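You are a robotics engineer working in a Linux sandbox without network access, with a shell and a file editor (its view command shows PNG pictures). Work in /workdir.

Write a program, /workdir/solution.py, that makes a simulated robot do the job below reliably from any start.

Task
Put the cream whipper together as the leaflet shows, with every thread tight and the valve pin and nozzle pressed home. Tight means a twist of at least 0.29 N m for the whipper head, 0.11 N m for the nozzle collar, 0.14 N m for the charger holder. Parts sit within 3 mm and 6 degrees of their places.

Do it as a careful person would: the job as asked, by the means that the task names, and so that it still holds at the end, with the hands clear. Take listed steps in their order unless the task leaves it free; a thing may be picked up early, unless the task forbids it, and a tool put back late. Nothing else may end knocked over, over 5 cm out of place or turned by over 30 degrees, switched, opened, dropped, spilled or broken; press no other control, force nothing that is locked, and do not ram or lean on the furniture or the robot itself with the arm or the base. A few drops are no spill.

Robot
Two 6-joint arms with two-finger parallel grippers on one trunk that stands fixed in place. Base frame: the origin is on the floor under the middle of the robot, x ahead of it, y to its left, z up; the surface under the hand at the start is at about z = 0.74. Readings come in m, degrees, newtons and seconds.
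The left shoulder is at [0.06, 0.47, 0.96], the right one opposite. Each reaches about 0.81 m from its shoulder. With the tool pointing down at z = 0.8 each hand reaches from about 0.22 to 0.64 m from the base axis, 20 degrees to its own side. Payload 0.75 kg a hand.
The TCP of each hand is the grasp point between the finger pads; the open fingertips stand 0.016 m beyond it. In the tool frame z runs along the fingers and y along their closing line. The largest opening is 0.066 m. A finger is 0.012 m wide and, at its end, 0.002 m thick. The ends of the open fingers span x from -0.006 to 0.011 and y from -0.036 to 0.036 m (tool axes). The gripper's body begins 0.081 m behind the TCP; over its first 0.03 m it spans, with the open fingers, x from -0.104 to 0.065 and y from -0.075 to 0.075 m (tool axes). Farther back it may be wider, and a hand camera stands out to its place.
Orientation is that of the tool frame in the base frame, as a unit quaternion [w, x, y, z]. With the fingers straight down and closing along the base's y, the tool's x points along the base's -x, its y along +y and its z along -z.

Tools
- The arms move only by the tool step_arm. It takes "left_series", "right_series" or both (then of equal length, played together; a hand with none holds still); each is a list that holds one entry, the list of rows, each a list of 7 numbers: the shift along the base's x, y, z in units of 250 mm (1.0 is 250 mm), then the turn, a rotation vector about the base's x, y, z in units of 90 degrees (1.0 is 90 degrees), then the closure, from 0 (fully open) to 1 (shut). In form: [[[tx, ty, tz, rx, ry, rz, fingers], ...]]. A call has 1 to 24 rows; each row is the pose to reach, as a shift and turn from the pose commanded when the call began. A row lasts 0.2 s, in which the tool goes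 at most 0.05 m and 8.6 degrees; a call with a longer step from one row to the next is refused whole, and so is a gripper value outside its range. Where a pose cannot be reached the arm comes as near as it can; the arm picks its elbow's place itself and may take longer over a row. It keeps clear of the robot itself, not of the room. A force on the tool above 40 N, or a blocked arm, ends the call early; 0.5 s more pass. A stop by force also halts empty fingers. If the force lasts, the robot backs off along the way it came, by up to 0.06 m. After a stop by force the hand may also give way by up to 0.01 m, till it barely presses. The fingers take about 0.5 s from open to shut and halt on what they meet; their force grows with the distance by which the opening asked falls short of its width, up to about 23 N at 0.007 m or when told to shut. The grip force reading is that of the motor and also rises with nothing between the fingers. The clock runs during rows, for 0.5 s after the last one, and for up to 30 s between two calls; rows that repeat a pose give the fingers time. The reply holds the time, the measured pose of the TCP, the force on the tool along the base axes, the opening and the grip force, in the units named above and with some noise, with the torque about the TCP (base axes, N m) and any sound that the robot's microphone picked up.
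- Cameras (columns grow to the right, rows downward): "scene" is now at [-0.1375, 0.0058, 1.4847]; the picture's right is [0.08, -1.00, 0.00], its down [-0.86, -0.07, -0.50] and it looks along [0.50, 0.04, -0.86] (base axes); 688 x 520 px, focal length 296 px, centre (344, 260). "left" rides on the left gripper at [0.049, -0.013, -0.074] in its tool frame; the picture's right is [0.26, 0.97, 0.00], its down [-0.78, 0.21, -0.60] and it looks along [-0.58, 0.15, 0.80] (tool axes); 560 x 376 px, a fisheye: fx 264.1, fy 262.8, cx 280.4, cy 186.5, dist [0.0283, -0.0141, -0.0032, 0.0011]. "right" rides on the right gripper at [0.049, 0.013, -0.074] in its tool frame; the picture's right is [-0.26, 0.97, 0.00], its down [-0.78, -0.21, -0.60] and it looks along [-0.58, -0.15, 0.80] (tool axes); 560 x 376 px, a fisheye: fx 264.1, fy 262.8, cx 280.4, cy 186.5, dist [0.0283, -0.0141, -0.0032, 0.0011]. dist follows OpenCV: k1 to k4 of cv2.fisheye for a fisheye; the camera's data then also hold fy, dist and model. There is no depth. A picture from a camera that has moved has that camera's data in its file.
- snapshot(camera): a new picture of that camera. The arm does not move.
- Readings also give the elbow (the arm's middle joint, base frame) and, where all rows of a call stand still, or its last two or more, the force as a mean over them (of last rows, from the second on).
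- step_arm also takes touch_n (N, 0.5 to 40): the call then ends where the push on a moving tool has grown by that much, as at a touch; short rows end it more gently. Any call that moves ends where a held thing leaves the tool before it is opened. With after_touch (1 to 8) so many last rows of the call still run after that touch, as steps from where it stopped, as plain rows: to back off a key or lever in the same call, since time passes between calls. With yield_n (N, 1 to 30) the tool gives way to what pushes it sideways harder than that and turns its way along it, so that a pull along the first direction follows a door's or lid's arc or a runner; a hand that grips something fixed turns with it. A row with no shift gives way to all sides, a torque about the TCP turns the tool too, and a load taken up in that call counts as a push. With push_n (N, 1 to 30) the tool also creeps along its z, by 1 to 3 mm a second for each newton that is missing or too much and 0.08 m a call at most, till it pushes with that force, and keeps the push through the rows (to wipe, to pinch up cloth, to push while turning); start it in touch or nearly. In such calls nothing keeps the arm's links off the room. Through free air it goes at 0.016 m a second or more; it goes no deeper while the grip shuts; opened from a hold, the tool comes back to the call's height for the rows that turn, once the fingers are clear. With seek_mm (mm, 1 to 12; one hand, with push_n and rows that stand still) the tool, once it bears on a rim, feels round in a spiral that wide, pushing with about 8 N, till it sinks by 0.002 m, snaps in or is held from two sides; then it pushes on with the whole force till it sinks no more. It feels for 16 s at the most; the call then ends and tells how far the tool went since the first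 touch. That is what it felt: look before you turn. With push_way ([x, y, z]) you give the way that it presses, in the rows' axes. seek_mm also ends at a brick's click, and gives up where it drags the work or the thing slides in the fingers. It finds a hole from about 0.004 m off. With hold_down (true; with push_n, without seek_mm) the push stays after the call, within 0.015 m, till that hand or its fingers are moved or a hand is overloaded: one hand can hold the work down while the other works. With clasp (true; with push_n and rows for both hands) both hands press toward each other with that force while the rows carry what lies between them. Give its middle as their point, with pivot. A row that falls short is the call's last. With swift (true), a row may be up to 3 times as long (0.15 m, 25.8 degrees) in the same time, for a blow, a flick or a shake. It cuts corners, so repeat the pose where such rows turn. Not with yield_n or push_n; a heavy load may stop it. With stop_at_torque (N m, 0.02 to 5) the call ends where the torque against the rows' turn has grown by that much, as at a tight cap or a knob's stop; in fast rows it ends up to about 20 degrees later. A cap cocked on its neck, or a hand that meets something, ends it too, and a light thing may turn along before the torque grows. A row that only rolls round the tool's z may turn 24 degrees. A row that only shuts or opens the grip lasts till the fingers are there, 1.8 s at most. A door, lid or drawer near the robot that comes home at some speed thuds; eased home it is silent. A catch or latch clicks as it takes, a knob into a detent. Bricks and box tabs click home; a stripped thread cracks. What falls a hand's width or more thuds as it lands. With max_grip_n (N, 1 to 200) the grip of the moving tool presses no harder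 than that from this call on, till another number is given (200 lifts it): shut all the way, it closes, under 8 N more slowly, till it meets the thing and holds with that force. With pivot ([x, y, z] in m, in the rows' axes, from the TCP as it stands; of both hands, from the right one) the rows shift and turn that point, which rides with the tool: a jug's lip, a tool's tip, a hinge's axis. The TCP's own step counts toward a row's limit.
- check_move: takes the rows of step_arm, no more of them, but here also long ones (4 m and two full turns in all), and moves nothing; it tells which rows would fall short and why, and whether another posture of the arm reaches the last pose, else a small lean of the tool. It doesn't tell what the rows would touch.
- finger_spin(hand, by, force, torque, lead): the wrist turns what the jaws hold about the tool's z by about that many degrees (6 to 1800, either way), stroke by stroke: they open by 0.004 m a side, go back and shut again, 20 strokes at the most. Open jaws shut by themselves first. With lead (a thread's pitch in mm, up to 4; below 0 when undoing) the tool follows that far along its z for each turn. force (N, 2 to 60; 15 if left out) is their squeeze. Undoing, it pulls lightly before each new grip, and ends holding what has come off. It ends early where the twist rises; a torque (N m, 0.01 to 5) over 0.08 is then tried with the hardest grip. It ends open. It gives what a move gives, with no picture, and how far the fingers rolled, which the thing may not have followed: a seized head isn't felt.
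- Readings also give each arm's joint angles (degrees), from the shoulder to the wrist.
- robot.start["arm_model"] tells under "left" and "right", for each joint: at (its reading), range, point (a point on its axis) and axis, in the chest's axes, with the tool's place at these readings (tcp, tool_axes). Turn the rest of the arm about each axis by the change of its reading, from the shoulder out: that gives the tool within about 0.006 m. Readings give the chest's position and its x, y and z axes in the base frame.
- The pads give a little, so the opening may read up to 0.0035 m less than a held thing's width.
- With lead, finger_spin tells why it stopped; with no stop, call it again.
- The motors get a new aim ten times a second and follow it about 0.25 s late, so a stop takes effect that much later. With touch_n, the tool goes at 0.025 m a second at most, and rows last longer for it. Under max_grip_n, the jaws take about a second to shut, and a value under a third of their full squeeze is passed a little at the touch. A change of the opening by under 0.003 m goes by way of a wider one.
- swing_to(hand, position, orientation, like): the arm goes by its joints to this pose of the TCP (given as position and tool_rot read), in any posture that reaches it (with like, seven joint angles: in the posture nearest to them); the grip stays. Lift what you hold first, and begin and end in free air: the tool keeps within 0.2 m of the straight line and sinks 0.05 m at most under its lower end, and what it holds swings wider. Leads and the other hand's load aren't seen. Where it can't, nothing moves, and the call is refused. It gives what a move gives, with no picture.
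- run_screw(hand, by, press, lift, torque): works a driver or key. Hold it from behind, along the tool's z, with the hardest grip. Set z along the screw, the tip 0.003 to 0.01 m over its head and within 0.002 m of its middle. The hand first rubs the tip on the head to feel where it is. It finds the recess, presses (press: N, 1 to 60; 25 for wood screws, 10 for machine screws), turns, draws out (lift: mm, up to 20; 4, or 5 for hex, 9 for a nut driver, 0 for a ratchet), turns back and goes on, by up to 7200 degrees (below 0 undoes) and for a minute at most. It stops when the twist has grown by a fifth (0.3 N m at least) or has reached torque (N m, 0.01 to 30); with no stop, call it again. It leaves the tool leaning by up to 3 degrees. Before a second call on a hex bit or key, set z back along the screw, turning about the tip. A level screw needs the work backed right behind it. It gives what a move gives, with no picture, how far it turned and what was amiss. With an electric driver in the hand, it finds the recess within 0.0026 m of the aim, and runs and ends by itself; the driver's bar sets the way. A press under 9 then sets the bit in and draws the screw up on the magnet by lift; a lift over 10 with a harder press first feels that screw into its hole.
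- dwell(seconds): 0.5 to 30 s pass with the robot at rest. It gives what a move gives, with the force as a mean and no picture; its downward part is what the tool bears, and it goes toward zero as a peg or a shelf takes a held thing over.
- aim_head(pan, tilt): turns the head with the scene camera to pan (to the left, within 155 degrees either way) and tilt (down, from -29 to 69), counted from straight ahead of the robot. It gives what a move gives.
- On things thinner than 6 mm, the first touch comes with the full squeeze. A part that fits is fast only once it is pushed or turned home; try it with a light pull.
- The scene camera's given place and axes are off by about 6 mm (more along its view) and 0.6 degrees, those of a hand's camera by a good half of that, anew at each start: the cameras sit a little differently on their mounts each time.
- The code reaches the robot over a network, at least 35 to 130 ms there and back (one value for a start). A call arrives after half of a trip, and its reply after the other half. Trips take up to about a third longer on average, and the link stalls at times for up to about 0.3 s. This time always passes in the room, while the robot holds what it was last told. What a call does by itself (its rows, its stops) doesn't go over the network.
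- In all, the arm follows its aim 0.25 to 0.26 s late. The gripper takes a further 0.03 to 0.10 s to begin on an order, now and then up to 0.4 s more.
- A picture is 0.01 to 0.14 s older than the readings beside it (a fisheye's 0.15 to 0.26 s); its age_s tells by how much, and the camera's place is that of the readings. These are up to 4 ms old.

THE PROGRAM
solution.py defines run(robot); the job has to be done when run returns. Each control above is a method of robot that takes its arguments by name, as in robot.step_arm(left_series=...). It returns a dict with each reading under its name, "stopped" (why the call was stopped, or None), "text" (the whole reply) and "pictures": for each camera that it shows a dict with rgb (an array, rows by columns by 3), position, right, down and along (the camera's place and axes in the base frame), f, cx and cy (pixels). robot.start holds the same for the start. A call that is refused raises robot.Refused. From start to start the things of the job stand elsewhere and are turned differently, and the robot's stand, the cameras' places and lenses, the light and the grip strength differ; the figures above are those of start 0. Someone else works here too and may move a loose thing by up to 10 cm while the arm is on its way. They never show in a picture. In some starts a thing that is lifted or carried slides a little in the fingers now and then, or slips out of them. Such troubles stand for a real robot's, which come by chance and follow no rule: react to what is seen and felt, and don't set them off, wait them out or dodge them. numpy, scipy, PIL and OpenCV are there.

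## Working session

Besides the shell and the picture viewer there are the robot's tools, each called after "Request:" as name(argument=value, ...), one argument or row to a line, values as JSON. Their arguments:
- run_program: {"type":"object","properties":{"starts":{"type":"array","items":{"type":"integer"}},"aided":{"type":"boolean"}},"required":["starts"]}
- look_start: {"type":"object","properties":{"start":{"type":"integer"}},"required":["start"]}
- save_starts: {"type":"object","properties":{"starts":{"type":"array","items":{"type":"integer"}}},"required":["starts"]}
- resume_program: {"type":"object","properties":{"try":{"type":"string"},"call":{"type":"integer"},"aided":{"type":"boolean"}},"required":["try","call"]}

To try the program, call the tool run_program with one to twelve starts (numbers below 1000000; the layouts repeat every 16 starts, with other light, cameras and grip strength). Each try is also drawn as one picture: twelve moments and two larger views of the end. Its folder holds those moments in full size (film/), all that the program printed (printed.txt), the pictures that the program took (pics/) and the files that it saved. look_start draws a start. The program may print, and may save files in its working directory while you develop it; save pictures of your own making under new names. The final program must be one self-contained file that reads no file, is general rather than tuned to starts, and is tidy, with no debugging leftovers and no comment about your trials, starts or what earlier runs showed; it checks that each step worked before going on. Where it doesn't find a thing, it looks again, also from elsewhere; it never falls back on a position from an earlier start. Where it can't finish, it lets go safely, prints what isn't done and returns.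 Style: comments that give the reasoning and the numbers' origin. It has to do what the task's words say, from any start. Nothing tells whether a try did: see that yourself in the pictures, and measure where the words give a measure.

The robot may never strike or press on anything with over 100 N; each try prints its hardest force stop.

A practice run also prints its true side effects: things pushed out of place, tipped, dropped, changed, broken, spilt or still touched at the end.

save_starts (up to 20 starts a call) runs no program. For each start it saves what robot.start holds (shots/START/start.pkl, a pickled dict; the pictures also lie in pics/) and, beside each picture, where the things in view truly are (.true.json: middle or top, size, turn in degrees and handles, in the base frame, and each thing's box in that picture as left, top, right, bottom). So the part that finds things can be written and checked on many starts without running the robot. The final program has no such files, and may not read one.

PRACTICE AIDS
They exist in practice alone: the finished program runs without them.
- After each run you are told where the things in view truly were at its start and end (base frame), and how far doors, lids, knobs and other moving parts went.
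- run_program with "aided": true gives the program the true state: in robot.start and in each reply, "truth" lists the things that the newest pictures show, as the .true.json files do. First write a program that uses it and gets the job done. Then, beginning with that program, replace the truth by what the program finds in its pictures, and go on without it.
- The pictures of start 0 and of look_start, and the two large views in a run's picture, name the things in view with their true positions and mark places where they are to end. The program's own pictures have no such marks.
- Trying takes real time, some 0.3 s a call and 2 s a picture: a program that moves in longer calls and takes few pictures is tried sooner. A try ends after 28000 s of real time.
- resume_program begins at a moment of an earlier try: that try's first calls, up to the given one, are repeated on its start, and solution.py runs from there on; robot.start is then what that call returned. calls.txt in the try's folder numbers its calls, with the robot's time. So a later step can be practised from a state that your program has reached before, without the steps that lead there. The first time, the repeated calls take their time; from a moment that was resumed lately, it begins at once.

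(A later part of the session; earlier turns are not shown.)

```bash
cd /workdir/dev && cat src/30_world.py
```

```text
# ---------------------------------------------------------------------------------------------
# What is where. One Kalman filter holds the things' poses together with the robot's own errors
# (joint offsets, camera mounts), so every picture of a known shape also calibrates the arm.
# ---------------------------------------------------------------------------------------------

def spread(tilt=0.0, yaw=0.0, flat=0.0, z=0.0):
    """A twist's standard deviations from degrees and mm."""
    return np.array([tilt * DEG, tilt * DEG, yaw * DEG, flat * MM, flat * MM, z * MM])


TABLE_Z = 0.74
PRIORS = {
    "joints": np.array([2, 2, 2, 3, 3, 4]) * DEG,  # the task: 2 to 6 degrees at the fingers
    "flex": spread(0.15, 0.15, 1.0, 1.0),  # what joint offsets do not explain; it fades with travel
    "camera": spread(0.3, 0.3, 3, 3),  # the task: half of the scene camera's error
    "scene": spread(0.6, 0.6, 6, 8),
    "table": spread(z=4),
}


class World:
    def __init__(self, link):
        self.link = link
        self.random = np.random.default_rng(0)
        names = [hand + " " + kind for hand in HANDS for kind in ("joints", "flex", "camera")]
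        names += ["scene", "table", *SHAPES]
        self.slot = {name: slice(6 * k, 6 * k + 6) for k, name in enumerate(names)}
        self.x = np.zeros(6 * len(names))
        self.cov = np.diag(np.concatenate(
            [PRIORS.get(name.split()[-1], np.zeros(6)) for name in names]) ** 2)
        # Each frame is a twist in x away from `base`, its pose in its parent's frame.
        self.base, self.parent = {"table": pose(UP * TABLE_Z)}, {"table": None}
        self.last = {hand: link.drives[hand].q for hand in HANDS}
        for hand in HANDS:
            given = Picture(hand, link.robot.start["pictures"][hand]).pose
            self.base[hand + " camera"] = inverse(self.pose(hand)) @ given
            self.parent[hand + " camera"] = hand

    # -- frames ---------------------------------------------------------------------------------

    def frame(self, name):
        """A frame's pose, and the Jacobian of its twist by the state."""
        J = np.zeros((6, len(self.x)))
        if name is None:
            return np.eye(4), J
        if name in HANDS:
            drive, joints, flex = self.link.drives[name], *(
                self.slot[name + kind] for kind in (" joints", " flex"))
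            q = drive.q + self.x[joints]
            J[:, joints], J[:, flex] = drive.chain.jacobian(q), np.eye(6)
            return twisted(drive.chain.forward(q), self.x[flex]), J
        above, J = self.frame(self.parent[name])
        T = above @ self.local(name)
        J[3:] -= skew(T[:3, 3] - above[:3, 3]) @ J[:3]
        J[:, self.slot[name]] += np.kron(np.eye(2), above[:3, :3])
        return T, J

    def pose(self, name):
        return self.frame(name)[0]

    def local(self, name):
        return twisted(self.base[name], self.x[self.slot[name]])

    def things(self):
        return [name for name in SHAPES if name in self.parent]

    def rides_on(self, name, other):
        return name == other or (self.parent.get(name) and self.rides_on(self.parent[name], other))

    def lowest(self, name):
        """The thing that stands on the table and bears this one."""
        return name if self.parent[name] not in SHAPES else self.lowest(self.parent[name])

    def put(self, name, parent, local, doubt):
        """Sets a frame anew, forgetting what was known of it."""
        slot = self.slot[name]
        self.parent[name], self.base[name], self.x[slot] = parent, local, 0
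        self.cov[slot], self.cov[:, slot] = 0, 0
        self.loosen(name, doubt)

    def loosen(self, name, doubt, about=None):
        """Adds doubt; its turns are about the frame's origin, or a point in the parent's frame."""
        root = np.diag(doubt)
        if about is not None:
            root[3:] -= skew(self.local(name)[:3, 3] - about) @ root[:3]
        self.cov[self.slot[name], self.slot[name]] += root @ root.T

    def hand_over(self, name, parent):
        """Lets a thing ride on another frame from now on, where it is."""
        (T, J), (above, K) = self.frame(name), self.frame(parent)
        K[3:] -= skew(T[:3, 3] - above[:3, 3]) @ K[:3]
        F = np.eye(len(self.x))
        F[self.slot[name]] = np.kron(np.eye(2), above[:3, :3].T) @ (J - K)
        self.cov = F @ self.cov @ F.T
        self.parent[name], self.base[name] = parent, inverse(above) @ T
        self.x[self.slot[name]] = 0

    def fade(self):
        """After travel, the error that an arm had at its last place no longer holds."""
        for hand, drive in self.link.drives.items():
            keep = np.exp(-np.linalg.norm(drive.q - self.last[hand]) / (60 * DEG))
            slot = self.slot[hand + " flex"]
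            self.x[slot] *= keep
            self.cov[slot] *= keep
            self.cov[:, slot] *= keep
            self.loosen(hand + " flex", PRIORS["flex"] * np.sqrt(1 - keep ** 2))
            self.last[hand] = drive.q

    # -- matching shapes to pictures --------------------------------------------------------------

    def aim(self, picture):
        """Gives the picture its camera's present pose; returns that pose's Jacobian."""
        picture.pose, J = self.frame("scene" if picture.camera == "scene"
                                     else picture.camera + " camera")
        return J

    def shape(self, name):
        return finger_shape(self.link.drives[name].width) if name in HANDS else SHAPES[name]

    def outline(self, picture, name):
        """A thing's edges that nothing known hides, in its own frame, some 4 pixels apart."""
        T, shape = self.pose(name), self.shape(name)
        eye = carry(inverse(T), picture.pose[:3, 3])
        points, tangents = shape.outline(eye, 4 * np.linalg.norm(eye - shape.middle) / picture.focal[0])
        seen = np.ones(len(points), bool)
        for other in self.things() if name not in HANDS else ():
            into = inverse(self.pose(other)) @ T
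            seen &= ~SHAPES[other].hides(carry(into, points), carry(into, eye))
        return points[seen], tangents[seen]

    def project(self, picture, name, points, tangents):
        """Pixels and normals of a thing's points, and the pixels' Jacobian by the state."""
        K = self.aim(picture)
        T, J = self.frame(name)
        points = carry(T, points)
        uv = picture.pixels(points)
        slope = np.stack([picture.pixels(points + d) - uv for d in np.eye(3) * 1e-6], -1) / 1e-6
        own, camera = (np.concatenate([np.cross((points - origin[:3, 3])[:, None], slope), slope], -1)
                       for origin in (T, picture.pose))
        return uv, picture.normals(points, tangents @ T[:3, :3].T), own @ J - camera @ K

    def guess(self, picture, edges, uv, normals, moves):
        """The best-matching state in standard deviations from the mean, by narrowing samples."""
        _, size, ways = np.linalg.svd(moves.reshape(-1, moves.shape[-1]), full_matrices=False)
        size = size[:6] / np.sqrt(len(uv))
        ways = ways[:6][size > 0.6]
        if not len(ways):
            return np.zeros(moves.shape[-1])
        size, moves = size[:len(ways)], moves @ ways.T
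        best, blur = np.zeros((1, len(ways))), 1.5 * size[0]
        while blur > 0.5:
            noise = self.random.normal(size=(1200, len(ways))) * np.minimum(1.5, blur / size)
            tried = np.vstack([best, best[np.arange(1200) % len(best)] + noise])
            at = uv + np.einsum("pck,hk->hpc", moves, tried)
            near = np.exp(-(picture.gaps(edges, at, normals) / max(1.3, blur / 4)) ** 2)
            score = np.where(picture.shows(at, picture.clear), near, 0.3).mean(1)
            best = tried[np.argsort(0.012 * (tried ** 2).sum(1) - score)[:12]]
            blur /= 2.5
        return best[0] @ ways

    def fit(self, picture, name, least=0.55):
        """Matches one thing (or a hand's fingers) and updates the state if it fits.

        Returns the share of its edges that were found, or None if too little of it is in view.
        """
        self.aim(picture)
        points, tangents = self.outline(picture, name)
        uv, normals, J = self.project(picture, name, points, tangents)
        if picture.shows(uv, picture.clear).sum() < max(10, 0.3 * len(uv)):
            return None
        edges = picture.edges
        if name == "tray":
            blue = cv2.GaussianBlur(np.float32(picture.colours["blue"]) * 255, (0, 0), 1.2)
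            edges = picture.edge_distances(blue, 100)
        variance, ways = np.linalg.eigh(self.cov)
        root = ways * np.sqrt(np.maximum(variance, 0))
        start, h = self.x, self.guess(picture, edges, uv, normals, J @ root)
        # A point is good to 0.4 pixel, and the shapes to 0.25 mm.
        far = np.linalg.norm(carry(self.pose(name), points) - picture.pose[:3, 3], axis=1)
        doubt = np.hypot(0.4, 0.25 * MM * picture.focal[0] / far)
        for reach in (3, 2, 2):
            self.x = start + root @ h
            uv, normals, J = self.project(picture, name, points, tangents)
            shown = picture.shows(uv, picture.clear)
            gap, found = picture.snap(uv, normals, reach)
            A = np.einsum("pc,pck->pk", normals, J) @ root
            wanted = np.where(found, gap, 0) + A @ h
            for _ in range(4):
                weight = (shown & found) / (doubt ** 2 + (wanted - A @ h) ** 2)
                information = np.eye(len(h)) + A.T @ (A * weight[:, None])
                h = np.linalg.solve(information, A.T @ (weight * wanted))
        hits = shown & found & (abs(wanted - A @ h) < 0.3 + doubt)
        share = hits.sum() / max(shown.sum(), 10) * (h @ h < 36) * self.coloured(picture, name)
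        if share >= least:
            self.x, self.cov = start + root @ h, root @ np.linalg.solve(information, root.T)
        else:
            self.x = start
        self.aim(picture)
        return share

    def coloured(self, picture, name):
        return True

    def prepare(self, picture):
        """Calibrates a hand's camera on its own fingers, then blanks the fingers."""
        self.fade()
        hand = picture.camera
        if hand == "scene":
            if "scene" not in self.base or not np.allclose(self.base["scene"], picture.pose, atol=0.002):
                self.put("scene", None, picture.pose, PRIORS["scene"])
        elif self.link.drives[hand].closure == 0:
            self.fit(picture, hand)
        self.aim(picture)
        if hand != "scene":
            half = self.link.drives[hand].width / 2
            for side in (-1, 1):
                for lump in FINGER_LUMPS:
                    lump = (lump + [0, half, 0]) * [1, side, 1]
                    picture.cover(picture.clear, carry(self.pose(hand), lump), 3)
```

```bash
cd /workdir/dev && cat src/40_drive.py src/50_arm.py
```

```text
# ---------------------------------------------------------------------------------------------
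# Driving the joints.
# ---------------------------------------------------------------------------------------------

# A joint comes to rest short of its aim: gravity pulls it down by SAG for each N m, and friction
# holds it within a band of SLACK + LOADED for each N m (degrees, measured with steps to and
# fro). At the fingers that makes up to 15 mm, so every row's aim leads by as much.
SAG = np.array([0.16, 0.18, 0.15, 0.35, 0.35, 0.35]) * DEG
SLACK = np.array([0.16, 0.15, 0.1, 0.1, 0.1, 0.06]) * DEG
LOADED = np.array([0, 0.1, 0.07, 0, 0, 0]) * DEG
OPEN = 0.066


class Drive:
    """Moves one arm along paths of joint angles, as the motors read them."""

    def __init__(self, link, hand):
        self.link, self.hand = link, hand
        start = link.robot.start
        self.chain = Chain(start["arm_model"][hand], np.array(start["chest position"]))
        self.closure, self.slack = 0.0, SLACK.copy()
        self.read(start)
        self.rebase()

    def read(self, reply):
        w, x, y, z = reply[self.hand + "_tool_rot"]
        T = pose(reply[self.hand + "_position"], Rotation.from_quat([x, y, z, w]).as_matrix())
        self.q = self.chain.blend(np.delete(reply[self.hand + "_joint angles"], 2) * DEG, T)
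        self.width = reply[self.hand + "_gripper_width"]
        self.force = np.array(reply[self.hand + "_ft_force"])
        self.twist = -T[:3, 2] @ reply[self.hand + "_moment"]  # against a clockwise turn

    def band(self, q):
        """The middle and half width of the aims at which the joints rest at q."""
        torque = self.chain.weight(q)
        return q - SAG * torque, self.slack + LOADED * abs(torque)

    def rebase(self):
        """Rows count from the robot's own aim, which it doesn't tell; this guesses it afresh."""
        self.aim, self.sure = self.band(self.q)[0], False

    def play(self, aims, **options):
        """Sends these joint aims as rows. Returns why the robot stopped early, or None."""
        now = self.chain.forward(self.aim)
        twists = [twist_between(now, self.chain.forward(aim)) for aim in aims]
        rows = [np.r_[t[3:] / 0.25, t[:3] / (90 * DEG), self.closure].tolist() for t in twists]
        reply = self.link.call("step_arm", **{self.hand + "_series": [rows]}, **options)
        stop = reply["stopped"] or ("out of reach" if "out of reach" in reply["text"] else None)
        self.aim = aims[-1]
        if stop:
            self.rebase()
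        return stop

    def follow(self, path, pace=0.034, free=True, **options):
        """Runs along a dense joint path at `pace` m a row. Returns why it stopped, or None."""
        path = np.array(path)
        poses = [self.chain.forward(q) for q in path]
        steps = np.array([twist_between(a, b) for a, b in zip(poses, poses[1:])])
        # A row may go 50 mm and 8.6 degrees; the rest is kept for the change of lead.
        cost = np.maximum(np.linalg.norm(steps[:, 3:], axis=1) / pace,
                          np.linalg.norm(steps[:, :3], axis=1) / (6 * DEG)) + 1e-9
        cost = np.r_[0, np.cumsum(cost)]
        marks = np.linspace(0, cost[-1], int(np.ceil(cost[-1])) + 1)
        knots = np.array([np.interp(marks, cost, path[:, j]) for j in range(6)]).T
        aims, resting, way = [], knots[0], np.zeros(6)
        for q in knots[1:]:
            # Joints that have under 0.03 degree to go are left where friction holds them.
            going = abs(q - resting) > 0.03 * DEG
            way, resting = np.where(going, np.sign(q - resting), way), np.where(going, q, resting)
            middle, half = self.band(resting)
            aim = middle + way * half
            last = aims[-1] if aims else self.aim
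            step = twist_between(self.chain.forward(last), self.chain.forward(aim))
            if np.linalg.norm(step[3:]) > 0.047 or np.linalg.norm(step[:3]) > 8 * DEG:
                aims.append((last + aim) / 2)
            aims.append(aim)
        aims += aims[-1:] * 2  # time to come to rest before a picture
        for k in range(0, len(aims), 24):
            stop = self.play(aims[k:k + 24], **options)
            if stop:
                return stop
        if free:
            # What is left over tells of the aim or of a load; 0.15 degree of it is chance.
            over = self.q - resting
            self.aim = self.aim + (0.4 if self.sure else 1) * over
            self.slack = np.clip(self.slack - 0.1 * self.sure * way * over, 0.3 * SLACK, 2 * SLACK)
            self.sure = True
        return None

    def bear(self, push, times=1):
        """Presses straight down with this force.

        A lower aim alone would not do: the elbow gives way, and about half as much again would
        push sideways and tip the bottle. So each joint gets the aim that its torque needs.
        """
        for _ in range(times):
            torques = self.chain.jacobian(self.q)[3:].T @ (self.force - push * UP)
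            aim = self.aim + SAG * torques
            stop = self.play([*np.linspace(self.aim, aim, 4)[1:], aim, aim])
            if stop:
                raise Trouble(f"the {self.hand} arm was stopped: {stop}")

    def roll(self, angle, pace, **options):
        """Turns the fingers alone, clockwise as seen from behind them, by `pace` a row."""
        aim = self.aim + np.r_[np.zeros(5), self.chain.sign * angle]
        return self.play(np.linspace(self.aim, aim, 1 + int(np.ceil(abs(angle) / pace)))[1:], **options)

    def grip(self, opening, **options):
        self.closure = float(np.clip(1 - opening / OPEN, 0, 1))
        return self.play([self.aim] * 3, **options)


class Link:
    """The one door to the robot: every reply updates both arms' readings."""

    def __init__(self, robot):
        self.robot = robot
        self.drives = {hand: Drive(self, hand) for hand in HANDS}

    def call(self, tool, **arguments):
        try:
            reply = getattr(self.robot, tool)(**arguments)
        except self.robot.Refused as why:
            raise Trouble(f"{tool} was refused: {why}") from why
        if "left_position" in reply:
            for drive in self.drives.values():
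                drive.read(reply)
        return reply


# ---------------------------------------------------------------------------------------------
# Moving an arm in true coordinates, clear of everything that is known.
# ---------------------------------------------------------------------------------------------

def sheet(x, y, z, step):
    return np.stack(np.meshgrid(*(np.linspace(a, b, 1 + int(np.ceil((b - a) / step)))
                                  for a, b in (x, y, z))), -1).reshape(-1, 3)


# The gripper's body as the task gives it, the camera that stands out of it, and one finger
# (its second number counts outward from the pad).
BODY = np.vstack([sheet((-104, 65), (-75, 75), (-81, -81), 16),
                  sheet((-104, 65), (-75, 75), (-160, -120), 40),
                  sheet((34, 68), (-30, 30), (-66, -66), 16)]) * MM
FINGER = np.vstack([sheet(x, y, (z, z), 12) for x, y, z in (
    ((-2.5, 8), (0, 2.5), 16.5), ((-5, 10), (0, 6), 8), ((-8, 11), (0, 9), 0),
    ((-12, 13), (0, 14), -11), ((-17, 20), (0, 22), -25), ((-23, 27), (0, 30), -42),
    ((-32, 27), (0, 40), -62))]) * MM
LINK_RADIUS = 0.05


class Room:
    """A snapshot of the obstacles, for quick distance checks."""

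    def __init__(self, world, hand, ignore=()):
        # Of a thing that is to be gripped, only what sticks out of it is in the way.
        blocks = [(world.pose(name) @ T, half, rounding) for name in world.things()
                  if not world.rides_on(name, hand) for T, half, rounding in
                  (SHAPES[name].bulges if name in ignore else SHAPES[name].blocks)]
        other = world.pose(HANDS[hand == "left"])
        blocks += [(other @ T, half, rounding) for T, half, rounding in (
            block((-104, 68), (-75, 75), (-240, -66)), block((-30, 27), (-70, 70), (-66, 17)))]
        self.into = np.array([inverse(T) for T, _, _ in blocks])
        self.half = np.array([half for _, half, _ in blocks])[:, None]
        self.rounding = np.array([rounding for _, _, rounding in blocks])[:, None]
        self.floor = world.pose("table")[2, 3] + TRAY_FLOOR

    def distances(self, points):
        over = abs(points @ self.into[:, :3, :3].transpose(0, 2, 1) + self.into[:, None, :3, 3])
        over = np.maximum(over - self.half, 0)
        aside = np.maximum(np.hypot(over[..., 0], over[..., 1]) - self.rounding, 0)
        return np.hypot(aside, over[..., 2]).min(0)


class Arm:
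    def __init__(self, world, hand):
        self.world, self.hand = world, hand
        self.drive = world.link.drives[hand]
        self.chain = self.drive.chain

    def pose(self):
        return self.world.pose(self.hand)

    def errors(self):
        return (self.world.x[self.world.slot[self.hand + kind]] for kind in (" joints", " flex"))

    def joints(self, T, room=3 * DEG):
        """The readings at which the tool truly has this pose, or None if out of reach."""
        offsets, flex = self.errors()
        q = self.chain.solve(twisted(T, -flex))
        if q is None:
            return None
        q = wrap(q - offsets)
        return q if self.chain.room(q) > room else None

    def hand_points(self, opening):
        finger = FINGER + [0, opening / 2, 0]
        return np.vstack([finger, finger * [1, -1, 1], BODY])

    def clearance(self, room, opening=None):
        """A function for the least gap between the arm, with its load, and anything else.

        With `opening` it is for work close in: the load and the fingers' height don't count.
        """
        world, offsets = self.world, next(self.errors())
        points = [self.hand_points(opening or self.drive.width)] + [
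            carry(inverse(self.pose()) @ world.pose(name), SHAPES[name].hull)
            for name in world.things() if world.rides_on(name, self.hand) and not opening]
        points = np.vstack(points)
        low = np.r_[[True] * 7, points[:, 2] < (-0.02 if opening else 1)]
        radius = np.r_[[LINK_RADIUS] * 7, np.zeros(len(points))]

        def gap(q):
            _, joints, T = self.chain.frames(q + offsets)
            every = np.vstack([np.linspace(joints[2], joints[3], 6), joints[3] + 0.04 * T[:3, 2],
                               carry(T, points)])
            return min((room.distances(every) - radius).min(),
                       (every[:, 2] - radius)[low].min() - room.floor)
        return gap

    def travel(self, goal, margin=0.03):
        """Goes to these joint readings through free air, by way of raised poses if need be."""
        gap, start = self.clearance(Room(self.world, self.hand)), self.drive.q
        ends = [(self.chain.forward(q)[:3, 3], gap(q)) for q in (start, goal)]
        random = self.world.random

        def leg(a, b):
            """The joint-straight path, if it keeps the margin; less only near a tighter end."""
            path = np.linspace(a, b, 3 + int(abs(b - a) @ [0.5, 0.5, 0.4, 0.2, 0.2, 0.12] / 0.012))
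            for q in path[random.permutation(len(path))]:
                here = self.chain.forward(q)[:3, 3]
                if gap(q) < min(margin, *(0.8 * least + 0.15 * np.linalg.norm(here - end) - MM
                                          for end, least in ends)):
                    return None
            return path

        def raised(q, shift):
            """The hand drawn up, and toward the shoulder as far as reach demands."""
            T = self.chain.forward(q)
            inward = unit((self.chain.shoulder - T[:3, 3]) * [1, 1, 0])
            for pull in np.arange(0, 0.2, 0.02):
                up = self.chain.solve(shifted(T, shift + pull * inward))
                if up is not None and self.chain.room(np.r_[up[:5], 0]) > 4 * DEG:
                    return np.r_[up[:5], q[5]]
            return q

        heights = (0, 0.04, 0.09, 0.15, 0.22, 0.3)
        lifts = [np.outer(pair, UP) for pair in sorted(product(heights, heights), key=sum)]
        lifts += list(random.uniform([-0.12, -0.12, 0], [0.12, 0.12, 0.3], (400, 2, 3)))
        for a, b in lifts:
            stops = [start, raised(start, a), raised(goal, b), goal]
            legs = []
            for ends_of_leg in zip(stops, stops[1:]):
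                legs.append(leg(*ends_of_leg))
                if legs[-1] is None:
                    break
            else:
                self.check(self.drive.follow(np.vstack(legs)))
                return
        raise Trouble(f"no free way for the {self.hand} arm")

    def check(self, stop):
        self.world.fade()
        if stop:
            raise Trouble(f"the {self.hand} arm was stopped: {stop}")

    def straight(self, T):
        """The joint path that takes the tool to T along a straight line."""
        here, path = self.pose(), [self.drive.q]
        twist = twist_between(here, T)
        steps = 1 + int(np.linalg.norm(twist[3:]) / 0.005 + np.linalg.norm(twist[:3]) / (3 * DEG))
        for k in range(1, steps + 1):
            q = self.joints(twisted(here, twist * k / steps), 0.0)
            if q is None or abs(q - path[-1]).max() > 20 * DEG:
                raise Trouble(f"the {self.hand} arm cannot go straight there")
            path.append(q)
        return path

    def line(self, T, pace=0.015, **options):
        self.check(self.drive.follow(self.straight(T), pace, **options))

    def miss(self, T):
        """How far the tool is from T; a degree counts as 1 mm."""
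        twist = twist_between(self.pose(), T)
        return max(np.linalg.norm(twist[3:]), np.linalg.norm(twist[:3]) / DEG * MM)

    def settle(self, T, within=0.7 * MM):
        """Goes to T, then takes out what friction and gravity have left over."""
        for _ in range(5):
            if self.miss(T) < within:
                break
            self.line(T)

    def attitudes(self, point, leans, yaws):
        """Tool attitudes with the fingers down, leaning away from the shoulder by `leans`."""
        away = unit((point - self.chain.shoulder) * [1, 1, 0])
        return [(lean, rot_exp(np.cross(away, UP) * lean) @ rot_z(yaw) @ DOWN)
                for lean in leans for yaw in yaws]

    def snapshot(self):
        reply = self.world.link.call("snapshot", camera=self.hand)
        picture = Picture(self.hand, reply["pictures"][self.hand])
        self.world.prepare(picture)
        return picture

    def gaze(self, point, far, yaws=np.arange(0, 360, 20) * DEG, ignore=()):
        """Brings the camera to about `far` from the point, with a free line of sight to it."""
        world, room = self.world, Room(self.world, self.hand)
        gap, eye = self.clearance(room), world.local(self.hand + " camera")[:3, 3]
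        # The fingers leave the view free from 4 degrees outside the tool's z to 25 inside.
        sight = unit(np.array([-0.21, -4 * eye[1], 1]))
        options = []
        for lean, R in self.attitudes(point, np.array([0, 15, 30, 45]) * DEG, yaws):
            for more in (1, 1.2, 1.5):
                T = pose(point - R @ (eye + more * far * sight), R)
                q = self.joints(T, 6 * DEG)
                if q is not None:
                    cost = lean + 2 * more + 0.2 * np.linalg.norm(q - self.drive.q)
                    options.append((cost, q, carry(T, eye)))
        others = [(SHAPES[name], inverse(world.pose(name))) for name in world.things()
                  if name not in ignore and not world.rides_on(name, self.hand)]
        around = point + 0.012 * np.array([[1, 0, 0], [-1, 0, 0], [0, 1, 0], [0, -1, 0]])
        for _, q, place in sorted(options, key=lambda option: option[0]):
            if gap(q) > 0.025 and not any(shape.hides(carry(into, around), carry(into, place)).any()
                                          for shape, into in others):
                self.travel(q)
                return self.snapshot()
        raise Trouble(f"the {self.hand} camera finds no view of {point.round(2)}")
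```

```bash
cd /workdir/dev && cat src/60_hands.py
```

```text
# ---------------------------------------------------------------------------------------------
# Taking a part, setting it down, fitting it and turning it.
# ---------------------------------------------------------------------------------------------

TIP = 16.5 * MM  # the fingertips stand this far beyond the TCP
ROUND = np.arange(-180, 180, 15) * DEG
LEANS = np.array([0, 15, -15, 30, -30, 45, -45]) * DEG


class Grip:
    """A way to hold a part: the pads lie on it from `low` to `high`, `width` apart (mm)."""

    def __init__(self, name, low, high, width, yaws=ROUND):
        self.name, self.yaws = name, yaws
        self.low, self.high, self.width = low * MM, high * MM, width * MM
        self.middle = UP * (self.low + self.high) / 2
        self.opening = min(OPEN, self.width + 14 * MM)

    def tool(self, yaw, lean):
        """The tool's pose in the part's frame: the pads are always square to the part's axis."""
        R = rot_z(yaw) @ DOWN @ rot_y(lean)
        return pose(self.middle - R[:, 2] * (TIP - (self.high - self.low) / 2), R)


GRIPS = {grip.name: grip for grip in (
    Grip("bottle", 140, 151, 47.5), Grip("gasket", 0.5, 7.4, 59.4), Grip("sieve", 24, 31, 46.6),
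    Grip("head", 14, 29, 60),
    Grip("pin", 12, 21, 12), Grip("collar", 14, 27, 24), Grip("nozzle", 3, 12.6, 18.4),
    Grip("holder", 62, 78, 24.8))}
# Across outlet and inlet, with the fingertips on the head's top: this grip can press down hard.
CROWN = Grip("head", 32.5, 41.7, 44, np.array([-90, 90]) * DEG)


class Hand(Arm):
    held = None  # the grip in which a part is held

    def look(self):
        """Takes a picture and matches everything known to it; returns how well each fits."""
        picture, world = self.snapshot(), self.world
        eye = picture.pose[:3, 3]
        names = sorted(set(world.things()) - {"leaflet"},
                       key=lambda name: -SHAPES[name].radius / np.linalg.norm(world.pose(name)[:3, 3] - eye))
        return {name: world.fit(picture, name) for name in names}

    def best(self, options, opening, ignore):
        """Of these (cost, tool pose, way back, tag), the cheapest that is in reach and has room."""
        gap = self.clearance(Room(self.world, self.hand, ignore), opening)
        found = []
        for cost, T, back, tag in sorted(options, key=lambda option: option[0]):
            if found and cost > min(found)[0]:
                break
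            joints = [self.joints(shifted(T, k * back), 8 * DEG) for k in (0, 0.5, 1)]
            if all(q is not None for q in joints):
                least = min(gap(q) for q in joints)
                if least > 1.5 * MM:
                    cost += 30 * max(0, 0.015 - least) + 0.05 * abs(joints[0] - self.drive.q).sum()
                    found.append((cost, len(found), tag))
        if not found:
            raise Trouble(f"no room or reach for the {self.hand} hand")
        return min(found)[2]

    def grip_pose(self, grip, yaw, lean):
        """Where the tool must be for this grip, and the way back from it that frees the view."""
        P = self.world.pose(grip.name)
        T = P @ grip.tool(yaw, lean)
        hull = carry(P, SHAPES[grip.name].hull)[:, 2]
        tips = carry(T, self.hand_points(OPEN))[:, 2].min()
        T = shifted(T, UP * max(0, hull.min() + 0.5 * MM - tips))
        return T, T[:3, 2] * (hull.max() + 0.02 - tips) / T[2, 2]

    def plan(self, grip, leans):
        options = []
        for way in product(grip.yaws, leans):
            T, back = self.grip_pose(grip, *way)
            if T[2, 2] < -0.5:
                options.append((2 * abs(way[1]), T, back, way))
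        return self.best(options, grip.opening, [grip.name])

    def take(self, grip, way):
        """Comes from above, looks twice on the way and shuts the fingers on the part."""
        world, name = self.world, grip.name
        self.travel(self.joints(shifted(*self.grip_pose(grip, *way)), 0))
        world.loosen(world.lowest(name), spread(0, 3, 2, 0))
        if (self.look()[name] or 0) < 0.5:
            raise Trouble(f"the {name} is not where it was")
        self.drive.grip(grip.opening)
        T, back = self.grip_pose(grip, *way)
        self.settle(shifted(T, back * (1 - 0.015 / np.linalg.norm(back))), 1.2 * MM)
        self.look()
        self.settle(self.grip_pose(grip, *way)[0], 1.0 * MM)
        self.drive.grip(0)
        self.held = grip
        self.feel()

    def feel(self):
        # The pads give by up to 3.5 mm.
        if not -4.5 * MM < self.drive.width - self.held.width < 1.5 * MM:
            raise Trouble(f"the {self.held.name} is not in the grip")

    def lift(self):
        """Once the pads have shut on a part, it lies midway between them and square to them."""
        world, grip = self.world, self.held
        local = inverse(self.pose()) @ world.pose(grip.name)
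        pads = carry(local, grip.middle) * [1, 0, 1]
        R = turn_onto(local[:3, 2], unit(local[:3, 2] * [1, 0, 1])) @ local[:3, :3]
        world.put(grip.name, self.hand, pose(pads - R @ grip.middle, R), spread())
        world.loosen(grip.name, np.array([0.7 * DEG, 2 * DEG, 2 * DEG, MM, 0.4 * MM, MM]), pads)
        self.line(shifted(self.pose(), 0.025 * UP))
        self.look()
        self.feel()

    def tool_for(self, P):
        """The tool's pose that brings the held part's axis to P's, turned as little as can be."""
        now = self.world.pose(self.held.name)
        P = pose(P[:3, 3], turn_onto(now[:3, 2], P[:3, 2]) @ now[:3, :3])
        return P @ inverse(self.world.local(self.held.name))

    def placing(self, grip, tool, P, rise, cost=lambda T: 0):
        """The tool's pose that has a part, held with `tool`, at P, turned as suits the arm."""
        tools = [P @ pose(R=rot_z(yaw)) @ tool for yaw in ROUND]
        return self.best([(cost(T), T, rise * UP, T) for T in tools], grip.opening, [grip.name])

    def bring(self, P, rise, cost=lambda T: 0):
        T = self.placing(self.held, inverse(self.world.local(self.held.name)), P, rise, cost)
        self.travel(self.joints(shifted(T, rise * UP), 0))
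        self.feel()

    def dip(self, P, above, below):
        """Takes the held part's foot down through P, which is a rim, within about 0.3 mm.

        Every joint that moves adds some 0.6 mm of chance. So the base and the wrist first take
        out the sideways error one by one, and then the shoulder alone makes the way down.
        """
        drive, T = self.drive, self.tool_for(P)
        through = self.straight(T)[-1]
        lever = np.linalg.norm((T[:3, 3] - self.chain.shoulder)[:2])
        start = shifted(T, self.chain.jacobian(through)[3:, 1] * -above / lever)
        self.settle(start, 1.2 * MM)
        foot = self.world.local(self.held.name)[:3, 3]
        for _ in range(8):
            J, here = self.chain.jacobian(drive.q), self.pose()
            J = J[3:] - skew(here[:3, :3] @ foot) @ J[:3]
            turns = np.linalg.solve(J[:, [0, 1, 4]], P[:3, 3] - carry(here, foot)) * [1, 0, 1]
            turns *= abs(turns) * np.linalg.norm(J[:, [0, 1, 4]], axis=0) > 0.3 * MM
            if not turns.any():
                break
            self.check(drive.follow([drive.q, drive.q + [turns[0], 0, 0, 0, turns[2], 0]]))
        depth = carry(self.pose(), foot)[2] - P[2, 3] + below
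        self.check(drive.follow([drive.q, drive.q + np.eye(6)[1] * depth / lever], 0.003, False))

    def lower(self, P):
        """Lowers the held part toward P in short steps, till it is there or rests on something."""
        for _ in range(20):
            height = self.world.pose(self.held.name)[2, 3] - P[2, 3]
            step = min(height + 1.5 * MM, 5 * MM)
            self.line(self.tool_for(shifted(P, UP * (height - step))), 0.003, free=False)
            left = self.world.pose(self.held.name)[2, 3] - P[2, 3]
            if left < 0.5 * MM or height - left < 0.25 * step:
                break
        return left

    def let_go(self):
        """Takes the load off, opens a little and draws back till the part is in view."""
        grip, self.held = self.held, None
        self.drive.bear(0)
        self.drive.grip(min(OPEN, grip.width + 10 * MM))
        T = self.pose()
        self.line(shifted(T, -T[:3, 2] * (SHAPES[grip.name].height - grip.low + 0.018)))
        self.drive.grip(OPEN)
```

```bash
cd /workdir/dev && cat hook.py p7.py e8.py
```

```text
# ---- practice hook (never in the final file)
import pickle, time as _time, traceback
np.set_printoptions(precision=2,suppress=True,linewidth=200)
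LOG=[]; WORLD=[]
NAMES=dict(bottle='whipper bottle',gasket='neck gasket',sieve='neck sieve',head='whipper head',pin='valve pin',collar='nozzle collar',nozzle='piping nozzle',holder='charger holder',tray='cream whipper parts tray',leaflet='cream whipper leaflet')
_call0=Link.call
def _state():
    if not WORLD: return None
    W=WORLD[0]; return dict(x=W.x.copy(),cov=W.cov.astype(np.float32),base=dict(W.base),parent=dict(W.parent),last=dict(W.last))
def _call(self,tool,**a):
    t0=_time.time(); st=_state() if tool=='snapshot' else None
    r=_call0(self,tool,**a)
    LOG.append(dict(tool=tool,a=a,r=r,q={h:d.q.copy() for h,d in self.drives.items()},closure={h:d.closure for h,d in self.drives.items()},aim={h:d.aim.copy() for h,d in self.drives.items()},dt=_time.time()-t0,world=st))
    return r
Link.call=_call
_init0=World.__init__
def _init(self,*a): _init0(self,*a); WORLD[:]=[self]
World.__init__=_init
def dump(robot): pickle.dump(dict(start=robot.start,log=LOG,world=_state()),open('log.pkl','wb'))
def truth(robot):
    d={}
    for r in [robot.start]+[e['r'] for e in LOG]:
        for t in r.get('truth',[]) or []: d[t['name']]=t
    return {k:d[n] for k,n in NAMES.items() if n in d}
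def tpose(k,t):
    R=rot_z(t['yaw']*DEG); c=np.array([*t['centre'][:2],t['foot_top_z'][0]-TABLE_Z])
    if k=='head': c=c-R@[0,.003,0]
    if k=='leaflet': c[2]=0
    return pose(c,R)
_NOTE=open('notes.txt','w')
def note(*a): print(len(LOG),*a,file=_NOTE,flush=True)
def run(robot):
    try: main(robot)
    except Exception as e: note(traceback.format_exc()); print(repr(e)[:200])
    finally: dump(robot)
import os
def mark(label):
    W=WORLD[0]; L=W.link
    pickle.dump(dict(world=_state(),n=len(LOG)+BASE[0],start=START[0] if START else L.robot.start,drives={h:(d.aim,d.closure,d.sure,d.q,d.width) for h,d in L.drives.items()}),open('mark_%s.pkl'%label,'wb'))
    note('MARK',label,len(LOG)+BASE[0])
BASE=[0]; START=[]
def restore(robot,path):
    import types
    M=pickle.load(open('/workdir/runs/'+path+'.pkl','rb')); BASE[0]=M['n']; START[:]=[M['start']]
    L=Link(types.SimpleNamespace(start=M['start'])); W=World(L); L.robot=robot
    W.x,W.cov,W.base,W.parent,W.last=[M['world'][k] for k in('x','cov','base','parent','last')]; W.cov=W.cov.astype(float)
    for h,d in L.drives.items(): d.aim,d.closure,d.sure,d.q,d.width=M['drives'][h]
    return L,W
def tr(name):
    for e in LOG[::-1]:
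        for t in e['r'].get('truth',[]) or []:
            if t['name']==NAMES[name]: return t
def tnote(W,*names):
    for n in names:
        t=tr(n); P=W.pose(n); c=carry(P,SHAPES[n].middle)
        note('  ',n,'true',t and (t['centre'],t['foot_top_z'],'yaw',t['yaw'],'tilt',t['tilt']),'est',(c*1000).round(1),'foot',round(P[2,3]*1000,1),'yaw',round(yaw_of(P)/DEG),'tilt',round(np.arccos(min(1,P[2,2]))/DEG,1))
def said(): note('   >>',LOG[-1]['r']['text'].split('\n')[0][:400], '| stopped',LOG[-1]['r']['stopped'])
_look=Hand.look
def _look2(self):
    r=_look(self); note('look',self.hand,{k:round(float(v),2) for k,v in r.items() if v is not None}); return r
Hand.look=_look2
def begin(robot):
    L=Link(robot); W=World(L); A={h:Hand(W,h) for h in HANDS}
    for h in HANDS:
        s=1 if h=='left' else -1; d=L.drives[h]
        d.follow(np.linspace(d.q,home(A[h]),40))
    L.call('aim_head',pan=0,tilt=55)
    p=Picture('scene',L.call('snapshot',camera='scene')['pictures']['scene'])
    for k,t in truth(robot).items():
        if t['tilt']==0 or k=='leaflet': W.put(k,'table',tpose(k,t),spread(0,1,1,0))
    return L,W,A
def home(a):
    s=1 if a.hand=='left' else -1
    return a.chain.solve(pose([0.22,s*0.40,1.08],rot_z(-s*20*DEG)@DOWN))
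def calib(W,a):
    c=W.pose('tray')[:3,3]
    for y in (0,80,-80):
        try:
            p=a.gaze(c,.3,np.array([y-10,y,y+10])*DEG,ignore=PARTS)
            for n in W.things():
                if n!='leaflet': W.fit(p,n)
        except Trouble as e: note(e)
def st(a,tag=''):
    d=a.drive; note('  st',tag,'p',(a.pose()[:3,3]*1000).round(1),'q6',round(d.q[5]/DEG,1),'w',round(d.width*1000,1),'F',d.force,'tw',round(d.twist,2))

def truly(a,*names):
    a.world.link.call('snapshot',camera=a.hand); tnote(a.world,*names)
SEATS=dict(gasket=('bottle',0,152,130),sieve=('bottle',0,152,128),head=('bottle',0,160,144),pin=('head',OUTLET,41.7,37),collar=('head',OUTLET,54,33),nozzle=('collar',0,39,28),holder=('head',INLET,45,33))
def ground(W,p):
    t=carry(inverse(W.pose('tray')),[*p[:2],0]); return TRAY_FLOOR*(abs(t[0])<.133 and abs(t[1])<.093)
def stand(a,spot):
    W=a.world; name=a.held.name; z=ground(W,spot)
    P=pose([*spot[:2],W.pose('table')[2,3]+z]); a.bring(P,.025); a.look(); left=a.lower(P); Q=W.pose(name)
    W.put(name,'table',pose([*Q[:2,3],z],rot_z(yaw_of(Q))),spread(0,3,1.5,0)); a.let_go(); a.look(); note('stood',name,round(left*1000,1)); tnote(W,name)
def spots(A,name):
    W=A['left'].world; r=SHAPES[name].radius; P=sheet((.25,.5),(-.25,.1),(.748,.748),.01)
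    P=P[(P[:,0]>W.pose('tray')[0,3]-.17+r)&(np.linalg.norm((P-A['right'].chain.shoulder)[:,:2],axis=1)<.555)]
    room=Room(W,'left',[name]).distances(P)-r; cost=np.linalg.norm((P-A['left'].chain.shoulder)[:,:2],axis=1)-2*np.minimum(room,.035)
    return [P[k] for k in np.argsort(cost) if room[k]>.012]
def ferry(A,name):
    Lh=A['left']; W=Lh.world; g=GRIPS[name]
    for spot in spots(A,name)[:40:3]:
        P=pose([*spot[:2],.74+ground(W,spot)]); leans=[]
        for l in LEANS:
            try: Lh.placing(g,g.tool(0,l),P,.035); leans.append(l)
            except Trouble: pass
        try: way=Lh.plan(g,leans)
        except Trouble: continue
        note('ferry',name,spot,np.array(way)/DEG); take(Lh,g,way,leans); Lh.lift(); tnote(W,name); stand(Lh,spot); Lh.travel(home(Lh)); return
    raise Trouble('no ferry')
def fetch(A,name,spot):
    R,Lh=A['right'],A['left']; g=CROWN if name=='head' else GRIPS[name]
    try: way=R.plan(g,[0] if name in('head','collar','holder') else LEANS[:3])
    except Trouble:
        ferry(A,name); way=R.plan(g,[0])
    take(R,g,way,[0]); R.lift(); st(R,'lifted'); tnote(R.world,name)
def seat(a,name):
    W=a.world; base,off,rim,z=SEATS[name]; tgt=lambda z: pose(carry(W.pose(base),[off*MM,0,z*MM]))
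    a.bring(tgt(rim),.03,lambda T:abs(a.joints(T,-9)[5]+150*DEG) if name in('head','collar','holder') and a.joints(T,-9) is not None else 0); W.loosen('bottle',spread(0,1,1,0)); a.look()
    a.settle(a.tool_for(tgt(rim+10)),1.5*MM); a.look()
    a.dip(tgt(rim),.004,.004); st(a,'dipped'); truly(a,name); left=a.lower(tgt(z)); st(a,'lowered %.1f'%(left*1000)); truly(a,name,base)
def attach(a,name):
    W=a.world; base,off,rim,z=SEATS[name]; Q=inverse(W.pose(base))@W.pose(name)
    W.put(name,base,pose([off*MM,0,Q[2,3]],rot_z(yaw_of(Q))),spread(.3,3,.3,2)); W.loosen('bottle',spread(0,3,1.5,0))
def screw(a,name,push,limit):
    W=a.world; d=a.drive; g=a.held; total=0
    for s in range(12):
        d.bear(push,3); st(a,'bear'); ms=[]; q0=d.q[5]; end=min(168*DEG,q0+(180 if name=='head' else 400)*DEG); tight=False
        if W.parent[name]!=a.hand: W.hand_over(name,a.hand)
        while d.q[5]<end-3*DEG and not tight:
            d.roll(min(15*DEG,end-d.q[5]),8*DEG); ms.append(d.twist); tight=d.twist>limit
        total+=d.q[5]-q0; note('stroke',s,round(total/DEG),np.array(ms)); st(a); truly(a,name,'bottle')
        if tight:
            for F in dict(head=(28,34),collar=(14,18,22),holder=(14,18,22))[name]:
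                d.bear(F,2); ms=[]; fs=[]
                for k in range(4):
                    s=d.roll(3*DEG,1.5*DEG); ms.append(d.twist); fs.append(d.force[2])
                note('tighten',F,np.array(ms),np.array(fs),s,'z',round(a.pose()[2,3]*1000,1)); truly(a,name,'bottle')
        attach(a,name); a.let_go()
        if tight: t=tr('head'); b=tr('bottle'); W.put('bottle','table',pose([*b['centre'][:2],0],rot_z(t['yaw']*DEG-yaw_of(W.local('head')))),spread(0,2,1.5,0))
        a.look()
        if tight: return
        def q6(y):
            q=a.joints(a.grip_pose(g,y,0)[0]); return 9 if q is None else q[5]
        y=min(g.yaws,key=lambda y:abs(q6(y)+(100 if name=='head' else 150)*DEG))
        q=d.q.copy(); q[5]=q6(y); d.follow(np.linspace(d.q,q,60)); a.take(g,(y,0))
def press(a,name):
    for F in (8,14,18,22):
        a.drive.bear(F,2); st(a,'press %d %s'%(F,LOG[-1]['r']['text'].split('head pan')[1][20:]+LOG[-2]['r']['text'].split('head pan')[1][20:])); truly(a,name)

def take(a,g,way,leans):
    try: a.take(g,way)
    except Trouble as e:
        note('RETRY',e); a.world.put(g.name,'table',tpose(g.name,tr(g.name)),spread(0,2,2,0)); a.take(g,a.plan(g,leans))
exec(open('/workdir/dev/p7.py').read())
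def main(robot):
    L,W,A=begin(robot); R=A['right']; spot=(.30,-.14)
    calib(W,A['left']); A['left'].travel(home(A['left'])); calib(W,R)
    g=GRIPS['bottle']; R.take(g,R.plan(g,[0])); R.lift(); stand(R,(.44,-.43))
    for name in PARTS[1:]:
        note('=====',name)
        if name in('collar','nozzle'):
            b='pin' if name=='collar' else 'collar'; SEATS['collar']=('head',OUTLET,W.local('pin')[2,3]*1000+22,33)
        fetch(A,name,spot); seat(R,name)
        if name in('head','collar','holder'): screw(R,name,*dict(head=(25,.2),collar=(10,.1),holder=(10,.11))[name])
        else:
            if name in('pin','nozzle'): press(R,name)
            attach(R,name); R.let_go(); R.look(); tnote(W,name)
        R.travel(home(R))
```

```bash
cd /workdir/dev && cat e9.py rp.py build.sh nn.sh a6.py
```

```text
exec(open('/workdir/dev/p7.py').read())
def side(W,h,p,z,x=0):
    zt=np.array([np.cos(p)*np.cos(h),np.cos(p)*np.sin(h),-np.sin(p)]); y=unit(np.cross(zt,UP)); R=np.c_[np.cross(y,zt),y,zt]
    return pose(W.pose('bottle')[:3,3]+UP*z-zt*x,R)
def main(robot):
    L,W,A=begin(robot); R=A['right']; Lh=A['left']
    calib(W,Lh); Lh.travel(home(Lh)); calib(W,R)
    g=GRIPS['bottle']; R.take(g,R.plan(g,[0])); R.drive.bear(12,2)
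    b=W.pose('bottle')[:3,3]-Lh.chain.shoulder; h0=np.arctan2(b[1],b[0]); opts=[]
    for dh,p,z in product((0,15,-15,30,-30),(5,10,15,20),(80,90,100,110)):
        T=side(W,h0+dh*DEG,p*DEG,z*MM,.006); q=Lh.joints(T)
        if q is not None and abs(q[4])>12*DEG: opts.append((abs(dh)/100,T,-T[:3,2]*.06,(h0+dh*DEG,p*DEG,z*MM)))
    note(len(opts)); way=Lh.best(opts,OPEN,['bottle']); note(np.array(way)/DEG,Lh.joints(side(W,*way))/DEG)
    Lh.travel(Lh.joints(side(W,*way,.07)),.015); W.loosen('bottle',spread(0,0,1,0)); Lh.look(); st(Lh); tnote(W,'bottle')
    for x in (40,26,20,15,10,5):
        Lh.settle(side(W,*way,x*MM),.7*MM) if x>19 else Lh.line(side(W,*way,x*MM),.003,free=False)
        Lh.look(); st(Lh,x); note(carry(inverse(Lh.pose()),W.pose('bottle')[:3,3]+UP*way[2])/MM); tnote(W,'bottle')
    Lh.drive.grip(0); st(Lh,'shut'); Lh.look(); tnote(W,'bottle')
    for k in range(6):
        R.drive.roll(3*DEG,1.5*DEG); st(R); truly(Lh,'bottle')
    Lh.drive.grip(OPEN); st(Lh); Lh.line(side(W,*way,.06),.005); truly(Lh,'bottle')
# offline replay helpers
import pickle,glob,types,time,sys
for f in sorted(glob.glob('/workdir/dev/src/[1-4]*.py')): exec(compile(open(f).read(),f,'exec'))
np.set_printoptions(precision=2,suppress=True,linewidth=200)
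NAMES=dict(bottle='whipper bottle',gasket='neck gasket',sieve='neck sieve',head='whipper head',pin='valve pin',collar='nozzle collar',nozzle='piping nozzle',holder='charger holder',tray='cream whipper parts tray',leaflet='cream whipper leaflet')
def load(path):
    D=pickle.load(open(path+'/log.pkl','rb'))
    if isinstance(D,list):
        st=pickle.load(open('/workdir/shots/%d/start.pkl'%(int(path.split('start')[-1])%16),'rb'))
        D=dict(start=st,log=[dict(tool='snapshot' if e['name']=='snap' else e['name'],a=dict(camera=e.get('cam')),r=e['r'],tag=e.get('tag')) for e in D])
    T={}
    for r in [D['start']]+[e['r'] for e in D['log']]:
        for t in r.get('truth',[]) or []: T.setdefault(t['name'],t)
    D['truth']={k:T[n] for k,n in NAMES.items() if n in T}
    return D
def tpose(k,t):
    R=rot_z(t['yaw']*DEG); c=np.array([*t['centre'][:2],t['foot_top_z'][0]-TABLE_Z])
    if k=='head': c=c-R@[0,.003,0]
    if k=='leaflet': c[2]=0
    return pose(c,R)
def replay(D):
    L=Link(types.SimpleNamespace(start=D['start'])); W=World(L)
    def gen():
        for e in D['log']:
            if 'left_position' in e['r']:
                for d in L.drives.values(): d.read(e['r']); d.closure=0 if d.width>.064 else 1
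            if e['tool']=='snapshot':
                c=e['a']['camera']; p=Picture(c,e['r']['pictures'][c]); p.rgb=e['r']['pictures'][c]['rgb']; p.e=e; yield p
    return W,gen()
def draw(W,p,names=None,sc=1.5,box=None):
    im=(255*(p.rgb/255.)**.7).astype(np.uint8); im[p.clear==0]=im[p.clear==0]*[.7,.5,.7]+[40,0,40]
    x0,y0,x1,y1=box or (0,0,*p.size); im=cv2.resize(im[y0:y1,x0:x1],None,fx=sc,fy=sc,interpolation=cv2.INTER_CUBIC)
    W.aim(p)
    for n in names if names is not None else W.things():
        P,_=W.outline(p,n)
        for uv in p.pixels(carry(W.pose(n),P)):
            if abs(uv).max()<2000: cv2.circle(im,tuple(np.round(((uv-[x0,y0]+.5)*sc-.5)*4).astype(int)),4,(0,255,0),-1,cv2.LINE_AA,2)
    return im
def save(n,im): cv2.imwrite('/workdir/pics/'+n,np.ascontiguousarray(im[...,::-1]))
def grid(ims,cols):
    ims=list(ims); H=max(i.shape[0] for i in ims); Wd=max(i.shape[1] for i in ims)
    ims=[np.pad(i,((0,H-i.shape[0]),(0,Wd-i.shape[1]),(0,0))) for i in ims]
    while len(ims)%cols: ims.append(np.zeros_like(ims[0]))
    return np.vstack([np.hstack(ims[i:i+cols]) for i in range(0,len(ims),cols)])
def mk(d):
    p=Picture.__new__(Picture); p.__dict__.update(d); return p
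def virt(p,C,half,n=300,pts=None,gam=1.):
    z=C-p.pose[:3,3]; Dd=np.linalg.norm(z); z=z/Dd; x=unit(np.cross(z,UP)); y=np.cross(z,x); g=np.linspace(-half,half,n)
    uv=np.float32(p.pixels(C+g[None,:,None]*x+g[:,None,None]*y)); im=cv2.remap(p.rgb,uv,None,cv2.INTER_CUBIC)
    im=(255*(im/255.)**gam).astype(np.uint8)
    if pts is not None:
        Q=pts-p.pose[:3,3]; Q=p.pose[:3,3]+Q*(Dd/(Q@z))[:,None]-C
        for a,b in zip(Q@x,Q@y): cv2.circle(im,(int((a/half+1)*(n-1)/2*4),int((b/half+1)*(n-1)/2*4)),4,(0,255,0),-1,cv2.LINE_AA,2)
    return im
#!/bin/sh
# usage: build.sh [probe.py]  (no argument: the final file)
cd /workdir/dev
if [ -n "$1" ]; then cat src/*.py hook.py "$1" > ../solution.py; else cat src/*.py > ../solution.py; fi
python3 -c "compile(open('/workdir/solution.py').read(),'s','exec')"
#!/bin/sh
# compact notes of a run: joins truth lines to the line before
sed 's/ est .*//; s/ true (\[/ [/; s/, .yaw., / y/; s/, .tilt., / t/; s/None \[\] //; s/None //; s/  */ /g' /workdir/runs/$1/notes.txt | awk '{ if ($2 ~ /^(head|bottle|gasket|sieve|pin|collar|nozzle|holder)$/) { $1=""; printf " |%s", $0 } else printf "\n%s", $0 }' | sed 's/\[0\.[0-9]*, \(0\.[0-9]*\)\] y/\1 y/g; s/0\.\([0-9][0-9][0-9]\)/.\1/g' | cut -c1-${2:-220}
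exec(open('rp.py').read())
def pics(run): return [(i+1,e['r']['pictures'][e['a']['camera']]['rgb']) for i,e in enumerate(pickle.load(open('../runs/%s/log.pkl'%run,'rb'))['log']) if e['tool']=='snapshot']
def show(items,cols=3,box=(100,40,460,376),sc=1.1):
    ims=[]
    for run,n in items:
        im=dict(pics(run))[n]; im=(255*(im/255.)**.75).astype(np.uint8)[box[1]:box[3],box[0]:box[2]]; im=cv2.resize(im,None,fx=sc,fy=sc,interpolation=cv2.INTER_CUBIC); cv2.putText(im,f'{run[:3]}:{n}',(4,16),0,.55,(255,255,0),1); ims.append(im)
    save('a.png',grid(ims,cols))
if __name__=='__main__': show([(a.split(':')[0],int(a.split(':')[1])) for a in sys.argv[1:]])
```

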